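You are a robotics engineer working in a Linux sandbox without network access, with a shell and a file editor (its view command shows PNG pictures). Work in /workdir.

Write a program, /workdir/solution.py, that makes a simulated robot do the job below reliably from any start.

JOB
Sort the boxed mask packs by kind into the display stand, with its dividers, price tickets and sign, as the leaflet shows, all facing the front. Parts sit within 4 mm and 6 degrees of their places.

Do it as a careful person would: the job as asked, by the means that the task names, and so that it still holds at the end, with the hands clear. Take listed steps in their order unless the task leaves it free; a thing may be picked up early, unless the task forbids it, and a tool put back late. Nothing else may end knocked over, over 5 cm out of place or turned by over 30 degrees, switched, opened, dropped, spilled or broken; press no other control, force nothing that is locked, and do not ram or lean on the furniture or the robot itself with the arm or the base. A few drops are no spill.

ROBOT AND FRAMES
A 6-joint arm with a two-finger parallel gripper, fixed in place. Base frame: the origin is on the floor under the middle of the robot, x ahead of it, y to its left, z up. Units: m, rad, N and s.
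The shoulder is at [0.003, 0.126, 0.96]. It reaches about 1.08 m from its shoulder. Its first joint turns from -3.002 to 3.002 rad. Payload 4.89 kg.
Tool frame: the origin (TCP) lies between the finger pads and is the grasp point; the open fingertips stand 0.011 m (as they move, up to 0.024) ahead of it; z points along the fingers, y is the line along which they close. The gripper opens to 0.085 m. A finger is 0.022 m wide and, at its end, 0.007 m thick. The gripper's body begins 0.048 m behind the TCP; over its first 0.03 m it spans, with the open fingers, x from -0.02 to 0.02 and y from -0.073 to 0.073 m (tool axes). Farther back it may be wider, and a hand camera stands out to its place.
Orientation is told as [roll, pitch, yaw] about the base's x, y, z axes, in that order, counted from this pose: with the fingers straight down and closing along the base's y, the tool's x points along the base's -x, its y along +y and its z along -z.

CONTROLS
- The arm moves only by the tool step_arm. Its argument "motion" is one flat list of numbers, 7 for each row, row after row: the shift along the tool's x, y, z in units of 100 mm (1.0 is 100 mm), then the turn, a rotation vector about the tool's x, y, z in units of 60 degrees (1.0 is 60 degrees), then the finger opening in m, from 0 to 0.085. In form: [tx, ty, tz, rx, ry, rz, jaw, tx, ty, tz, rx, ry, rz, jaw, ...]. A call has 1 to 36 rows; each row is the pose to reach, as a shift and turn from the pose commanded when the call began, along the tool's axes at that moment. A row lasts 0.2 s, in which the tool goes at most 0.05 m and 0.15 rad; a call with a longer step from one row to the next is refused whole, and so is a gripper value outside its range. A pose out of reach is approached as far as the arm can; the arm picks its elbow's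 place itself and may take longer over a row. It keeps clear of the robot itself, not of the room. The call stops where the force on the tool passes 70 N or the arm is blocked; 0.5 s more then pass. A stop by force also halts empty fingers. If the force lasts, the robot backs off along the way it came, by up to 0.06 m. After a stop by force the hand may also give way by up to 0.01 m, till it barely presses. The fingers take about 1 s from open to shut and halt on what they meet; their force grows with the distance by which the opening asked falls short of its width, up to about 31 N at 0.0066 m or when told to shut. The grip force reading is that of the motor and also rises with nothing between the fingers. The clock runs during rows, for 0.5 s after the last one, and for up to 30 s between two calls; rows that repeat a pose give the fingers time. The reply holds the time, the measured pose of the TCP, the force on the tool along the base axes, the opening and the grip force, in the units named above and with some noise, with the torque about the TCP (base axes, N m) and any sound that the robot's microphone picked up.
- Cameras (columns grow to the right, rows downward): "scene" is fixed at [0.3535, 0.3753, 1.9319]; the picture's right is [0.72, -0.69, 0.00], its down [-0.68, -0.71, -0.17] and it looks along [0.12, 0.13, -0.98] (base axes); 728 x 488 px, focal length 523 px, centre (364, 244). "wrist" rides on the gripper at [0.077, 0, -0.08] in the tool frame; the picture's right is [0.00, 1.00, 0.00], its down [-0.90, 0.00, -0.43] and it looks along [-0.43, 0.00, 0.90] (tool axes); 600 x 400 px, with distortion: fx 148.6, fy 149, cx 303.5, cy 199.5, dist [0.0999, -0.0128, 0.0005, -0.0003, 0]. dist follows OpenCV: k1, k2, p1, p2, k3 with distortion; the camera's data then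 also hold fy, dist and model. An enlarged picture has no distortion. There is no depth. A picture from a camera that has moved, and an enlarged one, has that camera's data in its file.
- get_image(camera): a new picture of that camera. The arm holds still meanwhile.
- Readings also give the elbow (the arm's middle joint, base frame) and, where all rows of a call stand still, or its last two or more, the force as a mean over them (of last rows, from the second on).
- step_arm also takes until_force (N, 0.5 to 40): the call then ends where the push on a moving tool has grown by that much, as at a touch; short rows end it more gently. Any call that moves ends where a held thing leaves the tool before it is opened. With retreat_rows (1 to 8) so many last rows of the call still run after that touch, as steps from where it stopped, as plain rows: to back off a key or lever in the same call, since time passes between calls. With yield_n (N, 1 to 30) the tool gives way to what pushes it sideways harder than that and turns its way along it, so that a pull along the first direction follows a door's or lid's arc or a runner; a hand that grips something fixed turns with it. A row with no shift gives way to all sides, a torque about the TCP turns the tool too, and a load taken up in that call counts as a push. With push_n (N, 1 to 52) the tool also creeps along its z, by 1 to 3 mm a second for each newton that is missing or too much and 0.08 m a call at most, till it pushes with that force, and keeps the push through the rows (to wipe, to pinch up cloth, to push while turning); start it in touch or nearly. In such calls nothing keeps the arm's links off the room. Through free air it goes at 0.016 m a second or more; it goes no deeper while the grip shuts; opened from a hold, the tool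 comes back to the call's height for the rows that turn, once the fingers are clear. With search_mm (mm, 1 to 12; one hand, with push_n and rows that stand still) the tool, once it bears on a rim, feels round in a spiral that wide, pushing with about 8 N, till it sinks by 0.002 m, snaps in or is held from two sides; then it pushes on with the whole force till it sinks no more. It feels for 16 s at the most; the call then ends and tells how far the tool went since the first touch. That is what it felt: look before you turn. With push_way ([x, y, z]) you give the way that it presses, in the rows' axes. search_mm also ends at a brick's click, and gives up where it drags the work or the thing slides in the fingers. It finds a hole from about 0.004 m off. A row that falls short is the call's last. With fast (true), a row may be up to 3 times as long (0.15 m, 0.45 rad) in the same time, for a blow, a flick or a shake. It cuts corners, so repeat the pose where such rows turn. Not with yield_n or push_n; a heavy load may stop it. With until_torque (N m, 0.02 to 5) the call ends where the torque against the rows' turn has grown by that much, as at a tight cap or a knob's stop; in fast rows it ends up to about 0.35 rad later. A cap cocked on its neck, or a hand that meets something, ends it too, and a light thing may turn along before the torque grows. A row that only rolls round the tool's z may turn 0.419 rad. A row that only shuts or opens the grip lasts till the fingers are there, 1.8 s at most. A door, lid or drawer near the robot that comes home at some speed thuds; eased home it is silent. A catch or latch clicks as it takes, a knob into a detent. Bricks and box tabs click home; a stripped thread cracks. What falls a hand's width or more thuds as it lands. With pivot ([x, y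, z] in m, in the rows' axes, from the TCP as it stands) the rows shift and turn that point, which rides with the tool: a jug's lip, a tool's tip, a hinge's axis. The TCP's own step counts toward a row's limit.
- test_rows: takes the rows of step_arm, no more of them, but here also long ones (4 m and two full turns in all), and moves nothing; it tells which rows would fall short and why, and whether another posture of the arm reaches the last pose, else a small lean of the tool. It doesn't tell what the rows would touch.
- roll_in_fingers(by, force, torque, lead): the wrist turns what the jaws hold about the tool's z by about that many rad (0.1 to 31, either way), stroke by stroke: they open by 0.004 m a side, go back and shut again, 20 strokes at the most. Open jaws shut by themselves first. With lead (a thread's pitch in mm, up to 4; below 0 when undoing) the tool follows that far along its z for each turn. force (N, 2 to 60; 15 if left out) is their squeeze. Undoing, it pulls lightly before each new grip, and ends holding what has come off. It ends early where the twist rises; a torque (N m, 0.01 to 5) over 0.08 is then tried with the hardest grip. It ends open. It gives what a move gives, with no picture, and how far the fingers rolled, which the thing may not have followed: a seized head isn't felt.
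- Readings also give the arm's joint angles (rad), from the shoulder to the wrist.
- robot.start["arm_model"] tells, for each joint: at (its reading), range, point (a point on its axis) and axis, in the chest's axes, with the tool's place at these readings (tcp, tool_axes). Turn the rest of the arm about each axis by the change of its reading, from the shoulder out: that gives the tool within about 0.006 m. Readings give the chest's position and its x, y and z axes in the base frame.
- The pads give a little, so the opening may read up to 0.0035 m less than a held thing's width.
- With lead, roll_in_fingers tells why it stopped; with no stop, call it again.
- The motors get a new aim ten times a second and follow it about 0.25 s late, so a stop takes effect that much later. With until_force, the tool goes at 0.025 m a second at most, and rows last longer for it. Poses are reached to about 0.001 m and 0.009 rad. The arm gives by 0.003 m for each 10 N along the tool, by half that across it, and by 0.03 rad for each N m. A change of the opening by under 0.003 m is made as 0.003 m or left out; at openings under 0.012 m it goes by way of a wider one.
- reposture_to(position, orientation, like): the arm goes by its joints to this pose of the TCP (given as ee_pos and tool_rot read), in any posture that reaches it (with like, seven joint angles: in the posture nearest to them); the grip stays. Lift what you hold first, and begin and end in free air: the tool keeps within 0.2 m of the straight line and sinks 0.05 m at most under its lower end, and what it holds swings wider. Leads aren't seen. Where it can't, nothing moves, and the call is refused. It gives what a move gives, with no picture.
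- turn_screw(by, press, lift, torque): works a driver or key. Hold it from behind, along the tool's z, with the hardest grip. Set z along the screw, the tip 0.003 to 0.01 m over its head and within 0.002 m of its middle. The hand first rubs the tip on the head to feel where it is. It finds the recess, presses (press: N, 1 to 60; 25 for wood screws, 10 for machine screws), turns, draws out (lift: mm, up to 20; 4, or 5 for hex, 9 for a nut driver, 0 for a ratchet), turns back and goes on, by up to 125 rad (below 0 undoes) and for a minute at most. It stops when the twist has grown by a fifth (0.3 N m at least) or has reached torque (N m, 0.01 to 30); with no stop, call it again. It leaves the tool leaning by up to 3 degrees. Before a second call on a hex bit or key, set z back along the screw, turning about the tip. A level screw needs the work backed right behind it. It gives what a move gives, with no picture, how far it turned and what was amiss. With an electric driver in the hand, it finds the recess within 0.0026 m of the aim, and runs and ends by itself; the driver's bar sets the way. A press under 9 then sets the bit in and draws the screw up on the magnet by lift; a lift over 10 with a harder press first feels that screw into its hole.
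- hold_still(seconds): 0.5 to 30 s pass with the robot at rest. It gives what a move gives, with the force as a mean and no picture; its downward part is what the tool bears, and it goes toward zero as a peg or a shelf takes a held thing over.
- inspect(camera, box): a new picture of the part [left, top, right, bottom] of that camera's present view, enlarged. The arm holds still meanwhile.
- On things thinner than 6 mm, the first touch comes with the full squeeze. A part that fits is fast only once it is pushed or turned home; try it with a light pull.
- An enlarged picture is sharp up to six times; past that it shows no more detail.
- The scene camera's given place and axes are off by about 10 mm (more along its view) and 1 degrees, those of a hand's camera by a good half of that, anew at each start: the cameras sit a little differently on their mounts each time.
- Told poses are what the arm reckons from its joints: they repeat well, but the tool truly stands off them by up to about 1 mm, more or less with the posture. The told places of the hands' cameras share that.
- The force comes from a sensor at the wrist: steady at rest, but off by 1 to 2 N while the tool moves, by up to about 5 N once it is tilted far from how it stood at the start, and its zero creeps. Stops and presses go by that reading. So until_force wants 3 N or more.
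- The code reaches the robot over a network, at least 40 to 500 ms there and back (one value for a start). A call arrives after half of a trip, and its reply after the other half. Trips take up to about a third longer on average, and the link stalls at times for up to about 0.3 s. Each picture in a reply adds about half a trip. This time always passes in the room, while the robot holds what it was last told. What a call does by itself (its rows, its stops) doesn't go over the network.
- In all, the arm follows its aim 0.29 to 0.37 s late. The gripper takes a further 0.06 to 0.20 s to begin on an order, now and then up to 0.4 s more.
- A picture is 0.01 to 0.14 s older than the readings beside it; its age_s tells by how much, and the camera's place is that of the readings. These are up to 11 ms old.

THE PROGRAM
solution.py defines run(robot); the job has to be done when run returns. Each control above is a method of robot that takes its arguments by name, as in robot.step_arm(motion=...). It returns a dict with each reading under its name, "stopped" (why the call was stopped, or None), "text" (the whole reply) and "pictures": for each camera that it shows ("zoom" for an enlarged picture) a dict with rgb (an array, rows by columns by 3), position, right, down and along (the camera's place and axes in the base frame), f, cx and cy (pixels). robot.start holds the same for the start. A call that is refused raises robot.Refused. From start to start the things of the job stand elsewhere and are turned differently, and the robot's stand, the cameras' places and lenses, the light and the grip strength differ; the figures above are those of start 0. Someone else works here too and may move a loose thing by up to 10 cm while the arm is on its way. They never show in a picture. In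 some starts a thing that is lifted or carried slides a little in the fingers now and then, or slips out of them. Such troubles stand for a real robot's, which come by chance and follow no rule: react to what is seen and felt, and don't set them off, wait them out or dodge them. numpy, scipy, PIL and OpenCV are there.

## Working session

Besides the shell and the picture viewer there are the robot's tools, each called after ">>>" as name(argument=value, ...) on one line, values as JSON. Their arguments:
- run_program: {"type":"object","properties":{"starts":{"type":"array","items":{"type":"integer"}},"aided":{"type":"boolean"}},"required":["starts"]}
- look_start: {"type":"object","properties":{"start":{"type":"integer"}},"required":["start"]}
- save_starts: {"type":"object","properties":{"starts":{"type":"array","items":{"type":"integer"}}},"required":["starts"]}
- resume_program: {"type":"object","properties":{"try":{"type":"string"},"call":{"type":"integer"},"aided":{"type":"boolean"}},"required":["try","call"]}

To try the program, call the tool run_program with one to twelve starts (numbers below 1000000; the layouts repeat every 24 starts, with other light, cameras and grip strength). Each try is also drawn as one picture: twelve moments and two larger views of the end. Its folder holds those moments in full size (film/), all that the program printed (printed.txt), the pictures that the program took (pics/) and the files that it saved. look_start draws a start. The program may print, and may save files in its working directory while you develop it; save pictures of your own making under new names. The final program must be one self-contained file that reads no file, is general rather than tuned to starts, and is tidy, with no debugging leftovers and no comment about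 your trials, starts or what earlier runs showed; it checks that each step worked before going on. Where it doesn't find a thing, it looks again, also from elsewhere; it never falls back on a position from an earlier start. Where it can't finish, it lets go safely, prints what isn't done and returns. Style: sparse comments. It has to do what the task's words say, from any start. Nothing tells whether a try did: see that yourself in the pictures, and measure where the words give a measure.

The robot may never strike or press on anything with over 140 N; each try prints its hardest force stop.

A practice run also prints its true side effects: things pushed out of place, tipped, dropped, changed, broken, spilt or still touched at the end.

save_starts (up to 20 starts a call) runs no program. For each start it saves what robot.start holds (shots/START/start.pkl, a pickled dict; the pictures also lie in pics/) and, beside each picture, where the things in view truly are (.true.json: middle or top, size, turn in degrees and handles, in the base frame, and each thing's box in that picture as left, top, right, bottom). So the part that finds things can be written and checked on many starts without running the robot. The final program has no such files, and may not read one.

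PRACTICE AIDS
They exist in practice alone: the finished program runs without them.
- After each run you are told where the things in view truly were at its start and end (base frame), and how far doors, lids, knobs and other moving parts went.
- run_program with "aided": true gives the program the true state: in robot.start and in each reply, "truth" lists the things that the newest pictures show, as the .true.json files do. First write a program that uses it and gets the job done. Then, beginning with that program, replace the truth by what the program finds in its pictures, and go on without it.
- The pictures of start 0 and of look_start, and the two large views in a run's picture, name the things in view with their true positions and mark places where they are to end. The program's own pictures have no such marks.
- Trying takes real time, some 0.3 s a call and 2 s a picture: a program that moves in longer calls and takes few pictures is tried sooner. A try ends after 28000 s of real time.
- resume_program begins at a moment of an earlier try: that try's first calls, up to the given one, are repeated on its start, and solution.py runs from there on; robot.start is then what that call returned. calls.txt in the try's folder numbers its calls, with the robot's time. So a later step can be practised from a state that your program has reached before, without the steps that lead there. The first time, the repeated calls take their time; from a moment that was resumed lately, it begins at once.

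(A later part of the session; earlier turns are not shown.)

```bash
cd /workdir; wc -l dev/p*.py; cat tmp/r1.txt | tail -40; ps aux | grep python | head
```

```text
  238 dev/p1_geo.py
  486 dev/p2_see.py
  159 dev/p3_arm.py
  620 dev/p4_job.py
   10 dev/pics.py
 1513 total
(129, 106) cloth [-97.  62.   4.] tilt 81/82 LATER F-90d41>t>B-34d29>r>F13d25 35s
(129, 111) kids [-50.  81.  14.] tilt 68/69 LATER F90d24>t>F43d30 36s
(129, 120) pale [114.  57.   5.] tilt 98/98 LATER F90d41>t>F43d30 35s
(130, 121) pink [ 11. 101.  27.] tilt 89/90 LATER !!{'table': 112, 'span': 56} 49s
(131, 106) cloth [ 47. -20.  24.] tilt 77/79 F90d41>t>F43d30>r>F13d25 9s
agent    10414  0.0  0.0   7696  3276 ?        S    23:26   0:00 timeout 1500 python dev/t_route.py 026
agent    10557  0.0  0.0   4320  2676 ?        S    23:31   0:00 grep python
```

```bash
cd /workdir; cat dev/p4_job.py
```

```text
# The job

APPROACH, RELEASE = 12, 8
# Stopped less than this above its seat, a part is inside its socket and sinks home when let go.
DROP = 0.018
NOWHERE = pose((0, 0, -1))


def padded(points, margin):
    return np.concatenate([points + margin * np.array(d) for d in ((1, 1, 0), (1, -1, 0), (-1, 1, 0), (-1, -1, 0))])


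def upright(T):
    return T[2, 2] > 0.997


def held_width(part):
    """In mm. A ticket is held by its ends, since the packs stand too close behind its slot."""
    return round(2 * part.shape.corners[:, 0 if part.shape is TICKET else 1].max() / MM)


def ticket_grasps():
    """Fingertip poses on a ticket's ends: from its top, aslant with one corner of the pads, or on its face."""
    headings = (90 * DEG, -90 * DEG)
    for depth, heading, tilt in itertools.product((25, 22, 19), headings, (0, 0.22, 0.3, -0.22)):
        yield spot(0, 0, 43) @ pose(turn=(tilt, 0, 0)) @ spot(0, 0, -depth, heading)
    for tilt, z, side, heading in itertools.product((0.45, 0.6, 0.75, 0.9, 1.1), (26.5, 28.5), (1, -1), headings):
        corner = spot(0, side * 9 * np.sin(2 * tilt), z - 9 * np.cos(2 * tilt))
        yield corner @ pose(turn=(side * tilt, 0, 0)) @ spot(0, -side * 11, 0, heading)
    faces = [(22, 0), (22, 0.14), (22, 0.27), (31, 0), (39, 0)]
    for (z, lean), side, heading in itertools.product(faces, (1, -1), headings):
        face = spot(0, -side * (2.5 + 11 * abs(lean)), z)
        yield face @ pose(turn=(side * np.pi / 2 + lean, 0, 0)) @ spot(yaw=heading)


def grasps(part):
    """Tool poses in the part's frame, the handiest first: held over its middle, a part that slides stays upright."""
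    tilts = sorted(np.arange(-7, 8) * 0.15, key=abs)
    if part.shape is TICKET:
        tips = [way @ tip for tip in ticket_grasps() for way in (np.eye(4), UPSIDE_DOWN)]
    elif part.shape is DIVIDER:
        tips = [spot(x, 0, 83 + x / 2) @ pose(turn=(0, tilt, 0)) @ spot(z=-19) for x in (-4, -17) for tilt in tilts]
    else:
        options = [(tilt, side, aside) for tilt, side, aside in itertools.product(tilts, (1, -1), (0, 0.5, 1))
                   if aside >= (abs(tilt) - 0.62) / 0.3 or aside == 1]
        options.sort(key=lambda o: abs(o[0]) + 0.35 * (o[0] * o[1] > 0) + 0.8 * o[2])
        top, width = part.shape.corners.max(0)[[2, 0]] / MM
        tips = [spot(0.9 * width * aside * np.sin(tilt), 0, top - 12) @ pose(turn=(0, tilt, 0))
                @ spot(0, 0, -19, np.arccos(side)) for tilt, side, aside in options]
    return [tip @ DOWN @ pose((0, 0, -fingertip(held_width(part) * MM))) for tip in tips]


class Job:
    def __init__(self, robot):
        self.stand, self.rack = Thing("stand", STAND, "stand"), Thing("rack", RACK, "rack")
        self.robot, self.arm, self.mount = robot, Arm(robot, self.stand), np.eye(4)
        self.trays = [Thing("tray", TRAY, "wood") for _ in range(2)]
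        self.holders = [self.stand, self.rack, *self.trays]
        self.dividers = [Thing("divider", DIVIDER, "divider", self.rack, spot(x, 0, 7)) for x in (-120, 0, 120)]
        self.tickets = [Thing("ticket", TICKET, "any", self.rack, spot(x, -38, 7)) for x in (-135, -45, 45, 135)]
        self.sign = Thing("sign", SIGN, "sign", self.rack, spot(0, 38, 9))
        self.packs = [Thing("pack", PACK, "any", tray, spot(0, 43 * slot, 4))
                      for tray in self.trays for slot in np.arange(-2.5, 3)]
        self.parts = [*self.dividers, *self.packs, *self.tickets, self.sign]
        self.things = [self.arm.hand, *self.holders, *self.parts]
        self.slots = {part: (part.parent, part.local) for part in self.parts}
        self.rests, self.missing, self.gripped = {}, {}, None
        self.just_found, self.seats, self.done = set(), {}, set()

    def group(self, holder):
        return [holder] + [part for part in self.parts if part.parent is holder]

    def of_kind(self, kind, shape=PACK):
        return [part for part in self.parts if part.paint == kind and part.shape is shape]

    def obstacles(self, *but):
        return np.concatenate([apply(t.T, t.shape.points) for t in self.holders + self.parts if t not in but])

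    def ground(self, part, place):
        return Ground([thing for thing in self.holders + self.parts if thing is not part], place)

    def outline(self):
        """Corners of the fingers and of what they hold, in the tool's frame."""
        hand = self.arm.hand
        return apply(inv(hand.T), np.concatenate([thing.corners for thing in self.group(hand)]))

    def holds(self, part):
        return abs(self.arm.width / MM - held_width(part)) < 1.6

    def lose(self, part):
        self.missing[part] = level(part.T @ pose(part.shape.middle))
        part.parent, part.local = None, NOWHERE

    def feel(self, poses, **stops):
        """Moves; tells whether the last pose was reached, and checks that the load is still there."""
        arrived = self.arm.move(poses, **stops)
        for part in self.group(self.arm.hand)[1:]:
            if not self.holds(part):
                self.lose(part)
                raise Trouble(f"a {part.name} slipped out of the fingers")
        return arrived

    def go(self, poses, **stops):
        if not self.feel(poses, **stops):
            raise Trouble("the arm was stopped on its way")

    def above(self, T):
        """The tool's pose at flying height over this one."""
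        self.arm.top = max(CLEAR, *[part.corners[:, 2].max() + 0.02 for part in self.group(self.stand)])
        return self.arm.shaft(T, self.outline())[-1]

    def fly(self, goal):
        self.above(goal)
        self.go(self.arm.flight(goal, self.outline()))

    def rise(self):
        self.above(self.arm.hand.T)
        self.go(self.arm.shaft(self.arm.hand.T, self.outline())[1:])

    def step_aside(self, x, y):
        self.fly(self.above(self.arm.roomy(pose(self.stand.T[:3, :3] @ (x, y, 0)) @ self.above(self.arm.hand.T))))

    def park(self, place, side):
        """Swings the arm to one side of a place on the table."""
        bearing = np.arctan2(place[1], place[0]) + side * 60 * DEG
        self.fly(self.arm.roomy(spot(420 * np.cos(bearing), 420 * np.sin(bearing), 1080, bearing) @ DOWN))

    def view_from(self, frame, x, y, z, heading):
        """Puts the camera at a place in this frame, with the fingers down."""
        T = self.arm.roomy(frame @ spot(x, y, z, heading * DEG) @ DOWN @ pose(-CAMERA[:3, 3]))
        self.fly(self.above(self.arm.leaned(T, (T @ CAMERA)[:3, 3])))

    def look(self, points):
        return View(self.arm.picture(points), self.things, self.mount)

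    def look_at(self, holder, margin):
        return self.look(padded(np.concatenate([thing.corners for thing in self.group(holder)]), margin))

    # Finding things

    def find_from_above(self, side):
        camera = camera_pose(self.robot.start["pictures"]["scene"])
        aim = camera[:3, 3] + camera[:3, 2] * (TABLE - camera[2, 3]) / camera[2, 2]
        self.park(aim, side)
        view = View(self.robot.get_image(camera="scene")["pictures"]["scene"], self.holders + self.parts)
        places = list(wood_spots(view, aim))
        middle = np.mean(places, 0)
        misfits = []
        for holder, place, radius in zip(self.holders, [middle, middle, *places], (0.25, 0.3, 0.11, 0.11)):
            holder.T = pose(place, (0, 0, np.arctan2(middle[1], middle[0]) - 90 * DEG))
            misfits.append(sweep_colours(view, self.group(holder), radius, 42 * DEG))
        dbg("scene", np.round(misfits, 2))
        return max(misfits)

    def survey(self):
        """Looks closely at every holder, and finds from that how the hand's camera sits; gives a view of each."""
        left, right = sorted(self.trays, key=lambda tray: (inv(self.stand.T) @ tray.T)[0, 3])
        stations = [(right, 0, -200, 400, 90), (self.stand, 130, -40, 400, 180), (self.stand, 0, -140, 380, 90),
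                    (self.rack, 0, -170, 340, 90), (self.stand, -130, -40, 400, 0), (left, 0, -200, 400, 90)]
        sightings, views = [], {}
        for holder, *station in stations:
            self.view_from(holder.T, *station)
            group = self.group(holder)
            if holder not in views:
                sweep_colours(self.look_at(holder, 0.05), group, 0.13, 18 * DEG)
                self.view_from(holder.T, *station)
            views[holder] = view = self.look_at(holder, 0.01)
            sweep_colours(view, group, 0.024, 6 * DEG)
            align([view], group, (8, 8, 6 if sightings else 22, 0, 0, 2), (10, 10, 10, 1.5, 1.5, 3))
            if align([view], group, (3, 3, 3, 0, 0, 0.5), (10, 10, 10, 1.5, 1.5, 3)) < 0.7:
                raise Trouble(f"the {holder.name} can't be made out")
            sightings.append(sighting(view, group))
            holder.T = level(holder.T)
            self.mount, error = calibrate(sightings)
        dbg("mount", np.round(twist(self.mount) * 1000, 1), "error", np.round(error, 2))
        if max(error) > 0.9:
            raise Trouble("the pictures of the holders disagree")
        return views

    def find_holders(self):
        for side, allowed in ((-1, 0.34), (1, 0.34), (-1.3, 0.4), (1.3, 0.4), (-1, 1), (1, 1)):
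            try:
                if self.find_from_above(side) < allowed:
                    return self.survey()
            except (Trouble, self.robot.Refused) as trouble:
                print(trouble)
                self.mount = np.eye(4)
        raise Trouble("the stand, the rack and the trays can't all be found")

    def read_parts(self, views):
        """Tells the kind of each pack and ticket, and which way each pack faces."""
        for view in views.values():
            view.things = self.holders + self.parts
        for part in self.parts:
            part.colour = base_colour(views[part.parent], part)
        name_kinds(self.packs)
        name_kinds(self.tickets)
        for ticket in self.tickets:
            # The print pales a ticket's front; its back has the colour of its packs.
            ticket.colour = (ticket.colour + np.median([pack.colour for pack in self.of_kind(ticket.paint)], 0)) / 2
        contrasts = [title_contrast(views[pack.parent], pack) for pack in self.packs]
        dbg([(pack.paint, round(float(c), 1)) for pack, c in zip(self.packs, contrasts)])
        for pack, contrast in zip(self.packs, contrasts):
            if contrast < 1.7:
                pack.local = pack.local @ spot(yaw=np.pi)
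        dbg([ticket.paint for ticket in self.tickets])

    def stays(self, holder, views):
        """Whether the holder still stands about where it stood; corrects its pose."""
        before = holder.T = level(holder.T)
        if align(views, self.group(holder), (4, 4, 0, 0, 0, 1), (4, 4, 1, 0.2, 0.2, 1)) > 0.55:
            return True
        holder.T = before
        return False

    def track(self, holder, views):
        """Makes sure of a holder's pose; if it isn't there, looks for it and ends the present step."""
        if self.stays(holder, views) or holder in self.just_found:
            return
        for station in ((0, -160, 420, 90), (0, -160, 400, 90), (130, -40, 420, 180), (-130, -40, 420, 0)):
            self.view_from(holder.T, *station)
            holder.T = level(holder.T)
            sweep_colours(self.look_at(holder, 0.09), self.group(holder), 0.13, 36 * DEG)
            view = self.look_at(holder, 0.01)
            align([view], self.group(holder), (8, 8, 0, 0, 0, 2), (10, 10, 1, 0.2, 0.2, 3))
            if self.stays(holder, [view]):
                self.just_found.add(holder)
                raise Moved(f"the {holder.name} had to be looked for")
        raise Trouble(f"the {holder.name} can't be found")

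    def match(self, part, views, sweep, slack, about_foot=False):
        """Fits a part's pose to the pictures; gives the share of its outline that shows, or 0 for a wrong colour."""
        share = align(views, [part], sweep, slack, pose(part.shape.middle * (not about_foot)))
        alike = max(likeness(base_colour(view, part), part.colour, (1.2, 0.5, 0.5)) for view in views)
        dbg("   colour", part.name, part.paint, round(float(alike), 2)) if share > 0.6 else None
        return share if alike > 0.4 else 0.0

    def find_part(self, part, seat, radius):
        """Looks for a part that is not where it should be: in its seat, where it last stood, or lying about."""
        near, views = self.missing[part][:3, 3], []
        frame = pose(near, (0, 0, yaw_of(self.stand.T)))
        for x, y, heading in ((0.9, 0, 180), (-0.9, 0, 0), (0, -1, 90)):
            self.view_from(frame, x * radius / MM, y * radius / MM, 260 + radius / MM, heading)
            views.append(self.look(padded(np.array([near, near + (0, 0, part.shape.corners[:, 2].max())]), radius)))
        for view in views:
            view.things = self.holders + self.parts
        found = [(0.0, None, NOWHERE)]
        for holder, place in ((self.stand, seat), self.rests.get(part, self.slots[part])):
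            if holder is None or norm((holder.T @ place)[:2, 3] - near[:2]) > 0.1:
                continue
            self.track(holder, views)
            heights, sweep = (0, 0.014, 0.028) if holder is self.stand else (0,), (5, 2, 7, 6, 4, 0)
            if part.shape is TICKET:
                heights, sweep = (0, 0.006), (6, 2, 3, 14, 20, 0)
            if part.shape is PACK and holder is self.rack:
                sweep = (35, 4, 2, 2, 2, 0)
            for height in heights:
                part.parent, part.local = holder, raised(place, height)
                share = self.match(part, views, sweep, np.maximum(sweep, 1), about_foot=True)
                found.append((share + 0.05 - height, holder, part.local))
        part.parent, part.local = None, NOWHERE
        if max(share for share, *_ in found) < 0.9:
            ground = self.ground(part, near)
            standing = standing_poses(views, part, ground, self.missing[part])
            for part.local in standing + lying_poses(views, part, ground, frame, radius)[:15]:
                self.match(part, views, (4, 4, 4, 10, 10, 10), (5, 5, 5, 12, 12, 12))
                share = self.match(part, views, (1, 1, 1, 2, 2, 2), (3, 3, 3, 5, 5, 5))
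                rise = ground.rise(apply(part.T, part.shape.points))
                if share > 0.82:
                    found.append((share - 5 * abs(rise), None, ground.settled(part)))
        share, part.parent, part.local = max(found, key=lambda entry: entry[0])
        dbg("   found", round(share, 2), part.parent and part.parent.name, np.round(twist(inv(self.rack.T) @ part.T @ pose(part.shape.middle)) / np.repeat((MM, DEG), 3)), ftr(terr(part)))
        report_lost(part, near)
        if share < (0.86 if part.shape is TICKET else 0.68):
            part.parent, part.local = None, NOWHERE
            raise Trouble(f"a {part.name} is not to be seen")
        del self.missing[part]
        self.just_found.add(part)
        if part.shape is TICKET and part.parent is None:
            part.tumbled, part.local = True, part.local @ UPSIDE_DOWN if part.T[2, 2] < 0 else part.local
< truncated lines 283-338 >
...       def link(a, b):
            return next((i for i in range(len(options)) if room(b, i) and room(a, i)), None)

        targets = range(1, len(goals) + 1)
        for _ in range(stops + 1):
            for index in targets:
                if (option := link(0, index)) is not None:
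                    return *places[index], options[option]
            targets = [a for a in range(len(goals) + 1, len(places)) if any(link(a, b) is not None for b in targets)]
        return None

    # Handling

    def confirm(self, part, view):
        """Makes sure, just before it is taken, of how a part stands or lies."""
        before, standing = part.local, abs(part.T[2, 2]) > 0.9
        sweep = (3, 1.5, 0, 3, 0, 0) if standing else (3, 0, 3, 0, 3, 0)
        if align([view], [part], sweep, (2, 1, 0.3, 2, 0.3, 1) if standing else (2, 0.5, 2, 1, 2, 1)) < 0.55:
            part.local = before
            if part not in self.just_found:
                self.lose(part)
                raise Trouble(f"a {part.name} is not where it was")
        if not standing:
            part.T = self.ground(part, part.T[:3, 3]).settled(part)
        if part.shape is TICKET and read_ticket([view], part):
            raise Trouble("a ticket is the other way round")

    def pick(self, part, grasp):
        arm, holder = self.arm, part.parent
        self.rests[part] = holder, part.local
        opening = self.opening(part, holder)
        fingers = finger_shape(opening).corners
        top = max(thing.corners[:, 2].max() for thing in self.group(holder or self.rack) + [part]) + 0.015
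        top = max(top, CLEAR) if self.missing else top
        arm.jaw = opening * MM
        self.fly(arm.shaft(part.T @ grasp, fingers, top)[-1])
        view = self.look_at(holder, 0) if holder else self.look(padded(part.corners, 0.04))
        if holder:
            self.track(holder, [view])
        if part.shape in (PACK, TICKET):
            self.confirm(part, view)
        self.just_found.clear()
        target = (level(part.T, part.T[2, 3]) if part.shape is PACK and upright(part.T) else part.T) @ grasp
        if not self.feel(arm.shaft(target, fingers, top)[::-1], until_force=8):
            self.lose(part)
            raise Trouble(f"the fingers met something on the way to a {part.name}")
        if abs(grasp[1, 2]) > 0.95:
            self.feel([raised(target, -0.008)], stride=0.002, until_force=4)
        # No more than a light squeeze, to spare the packs.
        arm.set_jaw(max(held_width(part) - 4.5, 0) * MM)
        dbg("grip", arm.width)
        if not self.holds(part):
            arm.set_jaw(opening * MM)
            self.lose(part)
            raise Trouble(f"the fingers missed a {part.name}")
        off = twist(inv(arm.hand.T) @ part.T @ grasp) * (1, 0, 1, 0, 1, 0)
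        part.parent, part.local = arm.hand, pose(off[:3], off[3:]) @ inv(grasp)
        self.gripped = self.look(padded(part.corners, 0.008)) if part.shape is TICKET else None, part.local
        self.rise()

    def check_hold(self, part, goal):
        """Finds how a part has slid in the fingers, and brings it over its goal."""
        first, held = self.gripped
        if part.shape is TICKET:
            self.fly(self.above(goal @ inv(part.local)))
            view = self.look(padded(apply(part.T, np.r_[TICKET.corners, TICKET.corners - (0, 0, 0.015)]), 0.008))
            slide, agreement = print_slide(first, view, held)
            dbg("   print slide", np.round(twist(slide) / np.repeat((MM, DEG), 3), 1), round(agreement, 2), ftr(terr(part)))
            if agreement > 0.8 and upright(goal) and abs(apply(inv(held), CAMERA[:3, 3])[1]) > 0.04:
                part.local = slide @ held
            return
        if part is self.sign and abs(apply(inv(held) @ CAMERA, self.mount[:3, 3])[0]) < 0.103:
            # With its narrow side out of sight, a slide of the sign can only be felt as it is lowered.
            self.fly(self.above(goal @ inv(held)))
            return
        corners = np.r_[near_corners(part), near_corners(part) - (0, 0, 0.02)]
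        corners = np.r_[apply(held, corners), apply(part.local, corners)]
        for margin in (0.018, 0.05):
            views = []
            for x, y in ((0.03, -0.12), (-0.02, -0.06), (0, 0)):
                T = pose(self.stand.T[:3, :3] @ (x, y, 0)) @ self.above(goal @ inv(part.local))
                self.fly(self.above(self.arm.roomy(T)))
                views.append(self.look(padded(apply(self.arm.hand.T, corners), margin)))
            for view in views:
                view.T = views[-1].T
            slide, score = gauge_slide(views, part, held)
            off = twist(inv(held) @ slide @ held @ pose(part.shape.middle)) - np.r_[part.shape.middle, 0, 0, 0]
            dbg("gauge", np.round(off[[2, 4]] / (-MM, DEG), 1), round(score, 1), ftr(terr(part)))
            if score > 0.9:
                part.local = slide @ held if abs(off[2]) > 3.2 * MM or abs(off[4]) > 1.3 * DEG else held
                return

    def rim(self, part, goal, margin):
        """The height of the highest thing within a margin round the foot of a part that is lowered to this pose."""
        corners, points = apply(goal, part.shape.corners), self.obstacles(part)
        foot = apply(inv(level(goal)), corners[corners[:, 2] < corners[:, 2].min() + 0.01])
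        near = np.abs(apply(inv(level(goal)), points)[:, :2]) < np.abs(foot[:, :2]).max(0) + margin
        return points[near.all(1), 2].max(initial=corners[:, 2].min())

    def feel_for_slot(self, part, goal, mouth):
        """Lowers a ticket at one place after another across its slot; tells whether it went in."""
        for y in (0, 1.2, -1.2, 2.4, -2.4):
            shaft = self.arm.shaft(goal @ spot(0, y) @ inv(part.local), self.outline(), part.corners[:, 2].min())
            arrived = self.feel(shaft[::-1], stride=0.003, until_force=10)
            height = part.corners[:, 2].min() - mouth
            dbg("   probe", y, round(1000 * height, 1), ftr(terr(part)))
            if arrived or height < -0.004:
                return True
            if height > 0.002:
                # It has met the rim early, so it has slid in the fingers.
                part.T = raised(part.T, -height)
            self.go([raised(self.arm.hand.T, 0.004)])
        return False

    def lower(self, part, goal):
        """Lowers a held part, feeling its way; tells whether it is far enough down to be let go."""
        arm, mouth = self.arm, self.rim(part, goal, 0.007)
        flat = mouth < apply(goal, part.shape.corners)[:, 2].min() + 0.003
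        end = raised(goal, -0.012 * flat) @ inv(part.local)
        shaft = arm.shaft(end, self.outline(), self.rim(part, goal, (0.025, 0.007)) + 0.025)[::-1]
        self.go(arm.shaft(shaft[0], self.outline())[::-1])
        if part.shape is TICKET and not flat:
            return self.feel_for_slot(part, goal, mouth)
        inside = arm.shaft(end, self.outline(), mouth - 0.012)[::-1]
        # So light a push that a corner that catches can't turn the part in the fingers.
        self.feel([T for T in shaft if T[2, 3] > inside[0][2, 3]] + inside[:1], stride=0.003, until_force=4)
        dbg("   mouth", round(1000 * (part.corners[:, 2].min() - mouth)))
        if len(inside) > 1 and part.corners[:, 2].min() < mouth - 0.006:
            self.feel(inside, stride=0.004, until_force=8 if part.shape is PACK else 12)
        dbg("seated", np.round(twist(inv(goal) @ part.T) / np.repeat((MM, DEG), 3), 1), ftr(terr(part)))
        leaning = part is self.sign and not upright(goal)
        return flat or part.T[2, 3] - goal[2, 3] < (0.005 if leaning else DROP)

    def straighten_sign(self):
        """Pushes a sign that leans in the post's mouth upright with the front finger, so that it sinks home."""
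        arm = self.arm
        tips = apply(arm.hand.T, [(0, 0, fingertip(arm.width))])[0]
        aim = apply(inv(self.stand.T), tips) * (1, 0, 1) + (0, 0.0795 + arm.width / 2, 0)
        aim = apply(self.stand.T, aim)
        self.feel([arm.leaned(pose(aim - tips) @ arm.hand.T, aim)], stride=0.003, until_force=5)
        arm.set_jaw(0.04)

    def play(self, part):
        """The sweep and the slack for fitting a part that has just been set down."""
        if part.parent is self.stand:
            return (4, 3, 4, 3, 0, 0), (4, 3, 3, 3, 2, 2)
        if not upright(part.T):
            return (6, 0, 8, 0, 6, 0), (5, 0, 5, 0, 5, 0)
        if part.shape is TICKET:
            return (4, 2, 0, 4, 0, 0), (3, 1, 0, 3, 0, 1)
        return (20, 3, 3, 3, 2, 0), (20, 3, 3, 3, 2, 2)

    def put(self, part, holder, place, seat):
        arm = self.arm
        for x, y in ((0, 0), (0, 0), (0, 1.5), (0, -1.5), (2.5, 0), (-2.5, 0)):
            self.check_hold(part, holder.T @ place)
            turned = abs(twist(part.local @ inv(self.gripped[1]))[4])
            if part.shape is PACK and holder is not self.rack and turned > 11 * DEG:
                raise Trouble("a pack has turned too far in the fingers")
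            try:
                self.track(holder, [self.look(padded((holder.T @ place)[None, :3, 3], 0.12))])
            except Moved:
                continue
            if self.lower(part, holder.T @ place @ spot(x, y)):
                break
        else:
            raise Trouble(f"a {part.name} won't go in")
        self.just_found.clear()
        arm.set_jaw(self.opening(part, holder) * MM)
        part.parent, part.local = self.rests[part] = holder, seat if holder is self.stand else place
        if holder is self.stand and not upright(place):
            self.straighten_sign()
        self.step_aside(*((0.06, 0) if part.shape is DIVIDER else (0, -0.06)))
        view = self.look(padded(part.corners, 0.05))
        self.stays(holder, [view])
        share = self.match(part, [view], *self.play(part))
        if share < 0.55 or holder is self.stand and not self.seated(part, seat):
            self.lose(part)
            raise Trouble(f"a {part.name} is not where it was put")

    def put_aside(self, part, seat):
        """Sets a held part down on the rack, to be taken afresh."""
        place = spot(0, 0, 24.8) if part.shape is PACK else self.slots[part][1]
        ways = [place @ spot(yaw=yaw) for yaw in (0, np.pi)]
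        way = min(ways, key=lambda way: abs(self.arm.roll(self.rack.T @ way @ inv(part.local))))
        self.put(part, self.rack, way, seat)

    def seated(self, part, seat):
        middle = pose(part.shape.middle)
        off = twist(inv(self.stand.T @ seat @ middle) @ part.T @ middle) / np.repeat((MM, DEG), 3)
        dbg("   off", np.round(off, 1)) if np.abs(off[:3]).max() < 50 else None
        return (np.abs(off) < (4, 4, 5, 6, 6, 6)).all()

    def transfer(self, part, seat):
        """Works on a part until it is seen on its seat; tells whether it is."""
        radii, searches, troubles = (0.12, 0.16, 0.24), 0, []
        for _ in range(24):
            try:
                if part.parent is self.arm.hand:
                    self.put_aside(part, seat)
                elif part in self.missing:
                    if searches == len(radii):
                        break
                    searches += 1
                    self.find_part(part, seat, radii[searches - 1])
                    searches = 0
                elif self.seated(part, seat):
                    part.parent, part.local = self.stand, seat
                    return True
                elif move := self.next_move(part, seat, 0) or self.next_move(part, seat, 3):
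                    holder, place, grasp = move
                    dbg("===", part.name, part.paint, holder.name, np.round(place[:3, 3] * 1000), "grasp", np.round(grasp[:3, 2], 2), round(grasp[0, 0], 1))
                    self.pick(part, grasp)
                    self.put(part, holder, place, seat)
                else:
                    print(f"there is no way to take hold of a {part.name}")
                    break
            except (Trouble, self.robot.Refused) as trouble:
                print(trouble)
                troubles.append(str(trouble))
                if troubles.count(str(trouble)) > 3:
                    break
        return False

    def steps(self):
        """The leaflet's steps, each a list of seats in the stand with the parts that may go there."""
        lanes = [((lane - 1.5) * LANE, kind) for lane, kind in enumerate(KINDS)]
        yield [(spot(x, 3, 8, 90 * DEG), self.dividers) for x in (-LANE, 0, LANE)]
        for x, kind in lanes:
            yield [(spot(x, y, floor), self.of_kind(kind)) for y, floor in POCKETS]
        yield [(spot(x, -81, 10), self.of_kind(kind, TICKET)) for x, kind in lanes]
        yield [(spot(0, 82, 164), [self.sign])]

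    def let_go(self):
        """Stands what the fingers still hold on the table beside the stand, and lifts the hand clear."""
        arm = self.arm
        for part in self.group(arm.hand)[1:]:
            others = self.obstacles(part)[:, :2]
            places = [self.stand.T @ spot(x, y) for x in range(-400, 401, 50) for y in (-140, -110, 0)]
            place = max(places, key=lambda T: norm(others - T[:2, 3], axis=1).min())
            ways = [place @ spot(z=-5, yaw=yaw) @ inv(part.local) for yaw in (0, np.pi)]
            goal = min(ways, key=lambda T: abs(arm.roll(T)))
            self.fly(self.above(goal))
            self.feel(arm.shaft(goal, self.outline())[::-1], until_force=5)
            arm.set_jaw((held_width(part) + APPROACH) * MM)
            self.lose(part)
        self.rise()

    def attempt(self, part):
        if self.transfer(part, self.seats[part]):
            self.done.add(part)
        for _ in range(3):
            try:
                return self.let_go()
            except (Trouble, self.robot.Refused) as trouble:
                print(trouble)
        raise Trouble("the hand can't be got clear")

    def fill(self, step):
        """Does one step; a part that could not be placed is tried again now that others are out of its way."""
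        for seat, parts in step:
            parts = sorted((part for part in parts if part not in self.seats),
                           key=lambda part: (part.local[0, 0] > 0, -norm(part.T[:2, 3])))
            part = next((part for part in parts if self.next_move(part, seat, 0)), parts[0])
            self.seats[part] = seat
            self.attempt(part)
        for part in self.seats:
            if part not in self.done and (part not in self.missing or any(part in parts for _, parts in step)):
                self.attempt(part)


def run(robot):
    job = Job(robot)
    try:
        job.read_parts(job.find_holders())
        for step in job.steps():
            job.fill(step)
        job.park(job.stand.T[:3, 3], -1)
    except (Trouble, robot.Refused) as trouble:
        print(trouble)
    for part in job.parts:
        if part not in job.done:
            print("Not in its place:", part.name, part.paint if part.paint in KINDS else "")
```

```bash
cd /workdir; sed -n 280,342p dev/p4_job.py; cat tmp/x6.py; grep -n "def why" -A25 dev/t_lying.py
```

```text
        self.just_found.add(part)
        if part.shape is TICKET and part.parent is None:
            part.tumbled, part.local = True, part.local @ UPSIDE_DOWN if part.T[2, 2] < 0 else part.local
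            read_ticket(views, part)

    # Planning

    def opening(self, part, holder):
        return held_width(part) + (RELEASE if holder is self.stand and part is not self.sign else APPROACH)

    def has_room(self, part, T, grasp, opening):
        """Whether the hand can bring the part to this pose, or fetch it from there, and leave."""
        arm, others = self.arm, self.obstacles(part)
        others = others[norm(others[:, :2] - T[:2, 3], axis=1) < 0.45]
        if arm.clearance(T @ grasp, opening, others) < 2 * MM:
            return False
        fingers = finger_shape(opening).corners
        for above in arm.shaft(T @ grasp, np.r_[fingers, apply(inv(grasp), part.shape.corners)]):
            carried = above @ inv(grasp)
            if arm.clearance(above, opening, others) < 2 * MM:
                return False
            leans = carried[:3, 2] @ T[:3, 2] < 0.9999 and carried[2, 3] > T[2, 3] + 0.01
            if leans and part.shape.gap(apply(inv(carried), others)) < 1.2 * MM:
                return False
        everything = np.r_[others, apply(T, part.shape.points)] if upright(T) else others
        return all(arm.clearance(above, opening, everything) > 1.5 * MM for above in arm.shaft(T @ grasp, fingers))

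    def entries(self, part, seat):
        """Where a part may be let go so that it ends on its seat; a sign beyond the upright reach leans in the post."""
        yield self.stand, raised(seat, 0.004 * (part.shape is TICKET))
        for lean in (4, 6, 8, 10, 12) if part is self.sign else ():
            yield self.stand, seat @ spot(z=23) @ pose(turn=(lean * DEG, 0, 0)) @ spot(z=-7)

    def spare_seats(self, part):
        """Free places where a part can be set down to be taken another way."""
        slots = [self.slots[other] for other in self.parts if other.shape is part.shape]
        if part.shape is PACK:
            slots.append((self.rack, spot(0, 0, 24.8)))
        seats = [(holder, place @ spot(yaw=yaw)) for holder, place in slots for yaw in (0, np.pi)]
        if part.shape is TICKET:
            seats += [(tray, spot(0, y, 43.4, yaw) @ pose(turn=(side * 90 * DEG, 0, 0)) @ spot(z=-28))
                      for tray in self.trays for y in (-21.5, 64.5) for yaw in (0, np.pi) for side in (1, -1)]
        others = self.obstacles(part, *self.holders)
        return [(holder, place) for holder, place in seats
                if part.shape.gap(apply(inv(holder.T @ place), others)) > 0.005
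                and np.abs(apply(holder.T @ place, part.shape.corners) - part.corners).max() > 0.01]

    def next_move(self, part, seat, stops):
        """The place to take a part to next, and the grasp: its seat, or a spare one if no grasp suits both ends."""
        goals, options = list(self.entries(part, seat)), grasps(part)
        places = [(part.parent, part.local), *goals, *(self.spare_seats(part) if stops else ())]

        @functools.cache
        def room(index, option):
            holder, place = places[index]
            T = place if holder is None else level(holder.T) @ place
            return self.has_room(part, T, options[option], self.opening(part, holder))

        def link(a, b):
            return next((i for i in range(len(options)) if room(b, i) and room(a, i)), None)

        targets = range(1, len(goals) + 1)
        for _ in range(stops + 1):
import sys; a=sys.argv[1:]; sys.argv=['x']; sys.path.insert(0,'/workdir/dev')
from t_plan import *
def flat(x,y,z,yaw,up,slope=0): return spot(x,y,z+1.4,yaw*DEG)@pose(turn=(-up*90*DEG+slope*DEG,0,0))@spot(z=-22)
for s in map(int,a):
    j=mk(s); seats={}
    for seat,parts in sum(list(j.steps())[:5],[]):
        p=next(p for p in parts if p not in seats); seats[p]=seat; p.parent,p.local=j.stand,seat
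    p=j.tickets[2]; seat=spot(-153,-81,10); o=f'{s}: '; t0=time.time()
    for name,P,T in [('rail up',None,j.rack.T@flat(45,-3,24.8,0,1)),('slot upside down',j.rack,spot(45,-38,7)@UPSIDE_DOWN)]:
        p.parent,p.local=P,T; o+=f'{name}: {route(j,p,seat)} | '
    print(o,f'{time.time()-t0:.0f}s',flush=True)
24:def why(j,p):
25-    out=collections.Counter(); others=j.obstacles(p); arm=j.arm; op=j.opening(p,None); best=-9
26-    for g in grasps(p):
27-        T=p.T@g
28-        k='span' if arm.span(T)>SPAN else 'cramped' if arm.cramped(T) else 'roll' if abs(arm.roll(T))>2.95 else 'table' if arm.lowest(T,finger_shape(op).corners)[2]<TABLE else None
29-        if k is None:
30-            loc=apply(inv(T),others); f,pm=finger_shape(op).gap(loc),PALM.gap(loc)-.004
31-            k='finger%d'%(f*1000) if f<.002 else 'palm%d'%(pm*1000) if pm<.002 else 'wrist' if arm.clearance(T,op,others)<.002 else 'ok' if j.has_room(p,p.T,g,op) else 'shaft'
32-        out[k]+=1
33-    return dict(out)
34-if __name__=='__main__':
35-    for s,j,p in states(a[0]):
36-        if p.shape is not TICKET or a[1:] and str(s) not in a: continue
37-        c=p.T@pose(p.shape.middle); seat=spot((KINDS.index(p.paint)-1.5)*LANE,-81,10); t0=time.time()
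38-        print(s,p.paint,'rack',np.round((inv(j.rack.T)@c)[:3,3]*1000),'r %.2f'%norm(c[:2,3]),'slope %d'%(np.arccos(abs(c[2,1]))/DEG),end=' ')
39-        L0=p.local; r=route(j,p,seat); print(r,end=' ')
40-        if '!!' in r:
41-            p.parent,p.local=None,L0
42-            for t in j.tickets:
43-                if t is not p: t.parent,t.local=j.stand,spot((KINDS.index(t.paint)-1.5)*LANE,-81,10)
44-            r=route(j,p,seat); print('MID',r,end=' '); p.parent,p.local=None,L0
45-            j.sign.parent,j.sign.local=j.stand,spot(0,82,164); w=why(j,p); r=route(j,p,seat); print('LATER',r,w if '!!' in r else '',end=' ')
46-        print('%.0fs'%(time.time()-t0),flush=True)
```

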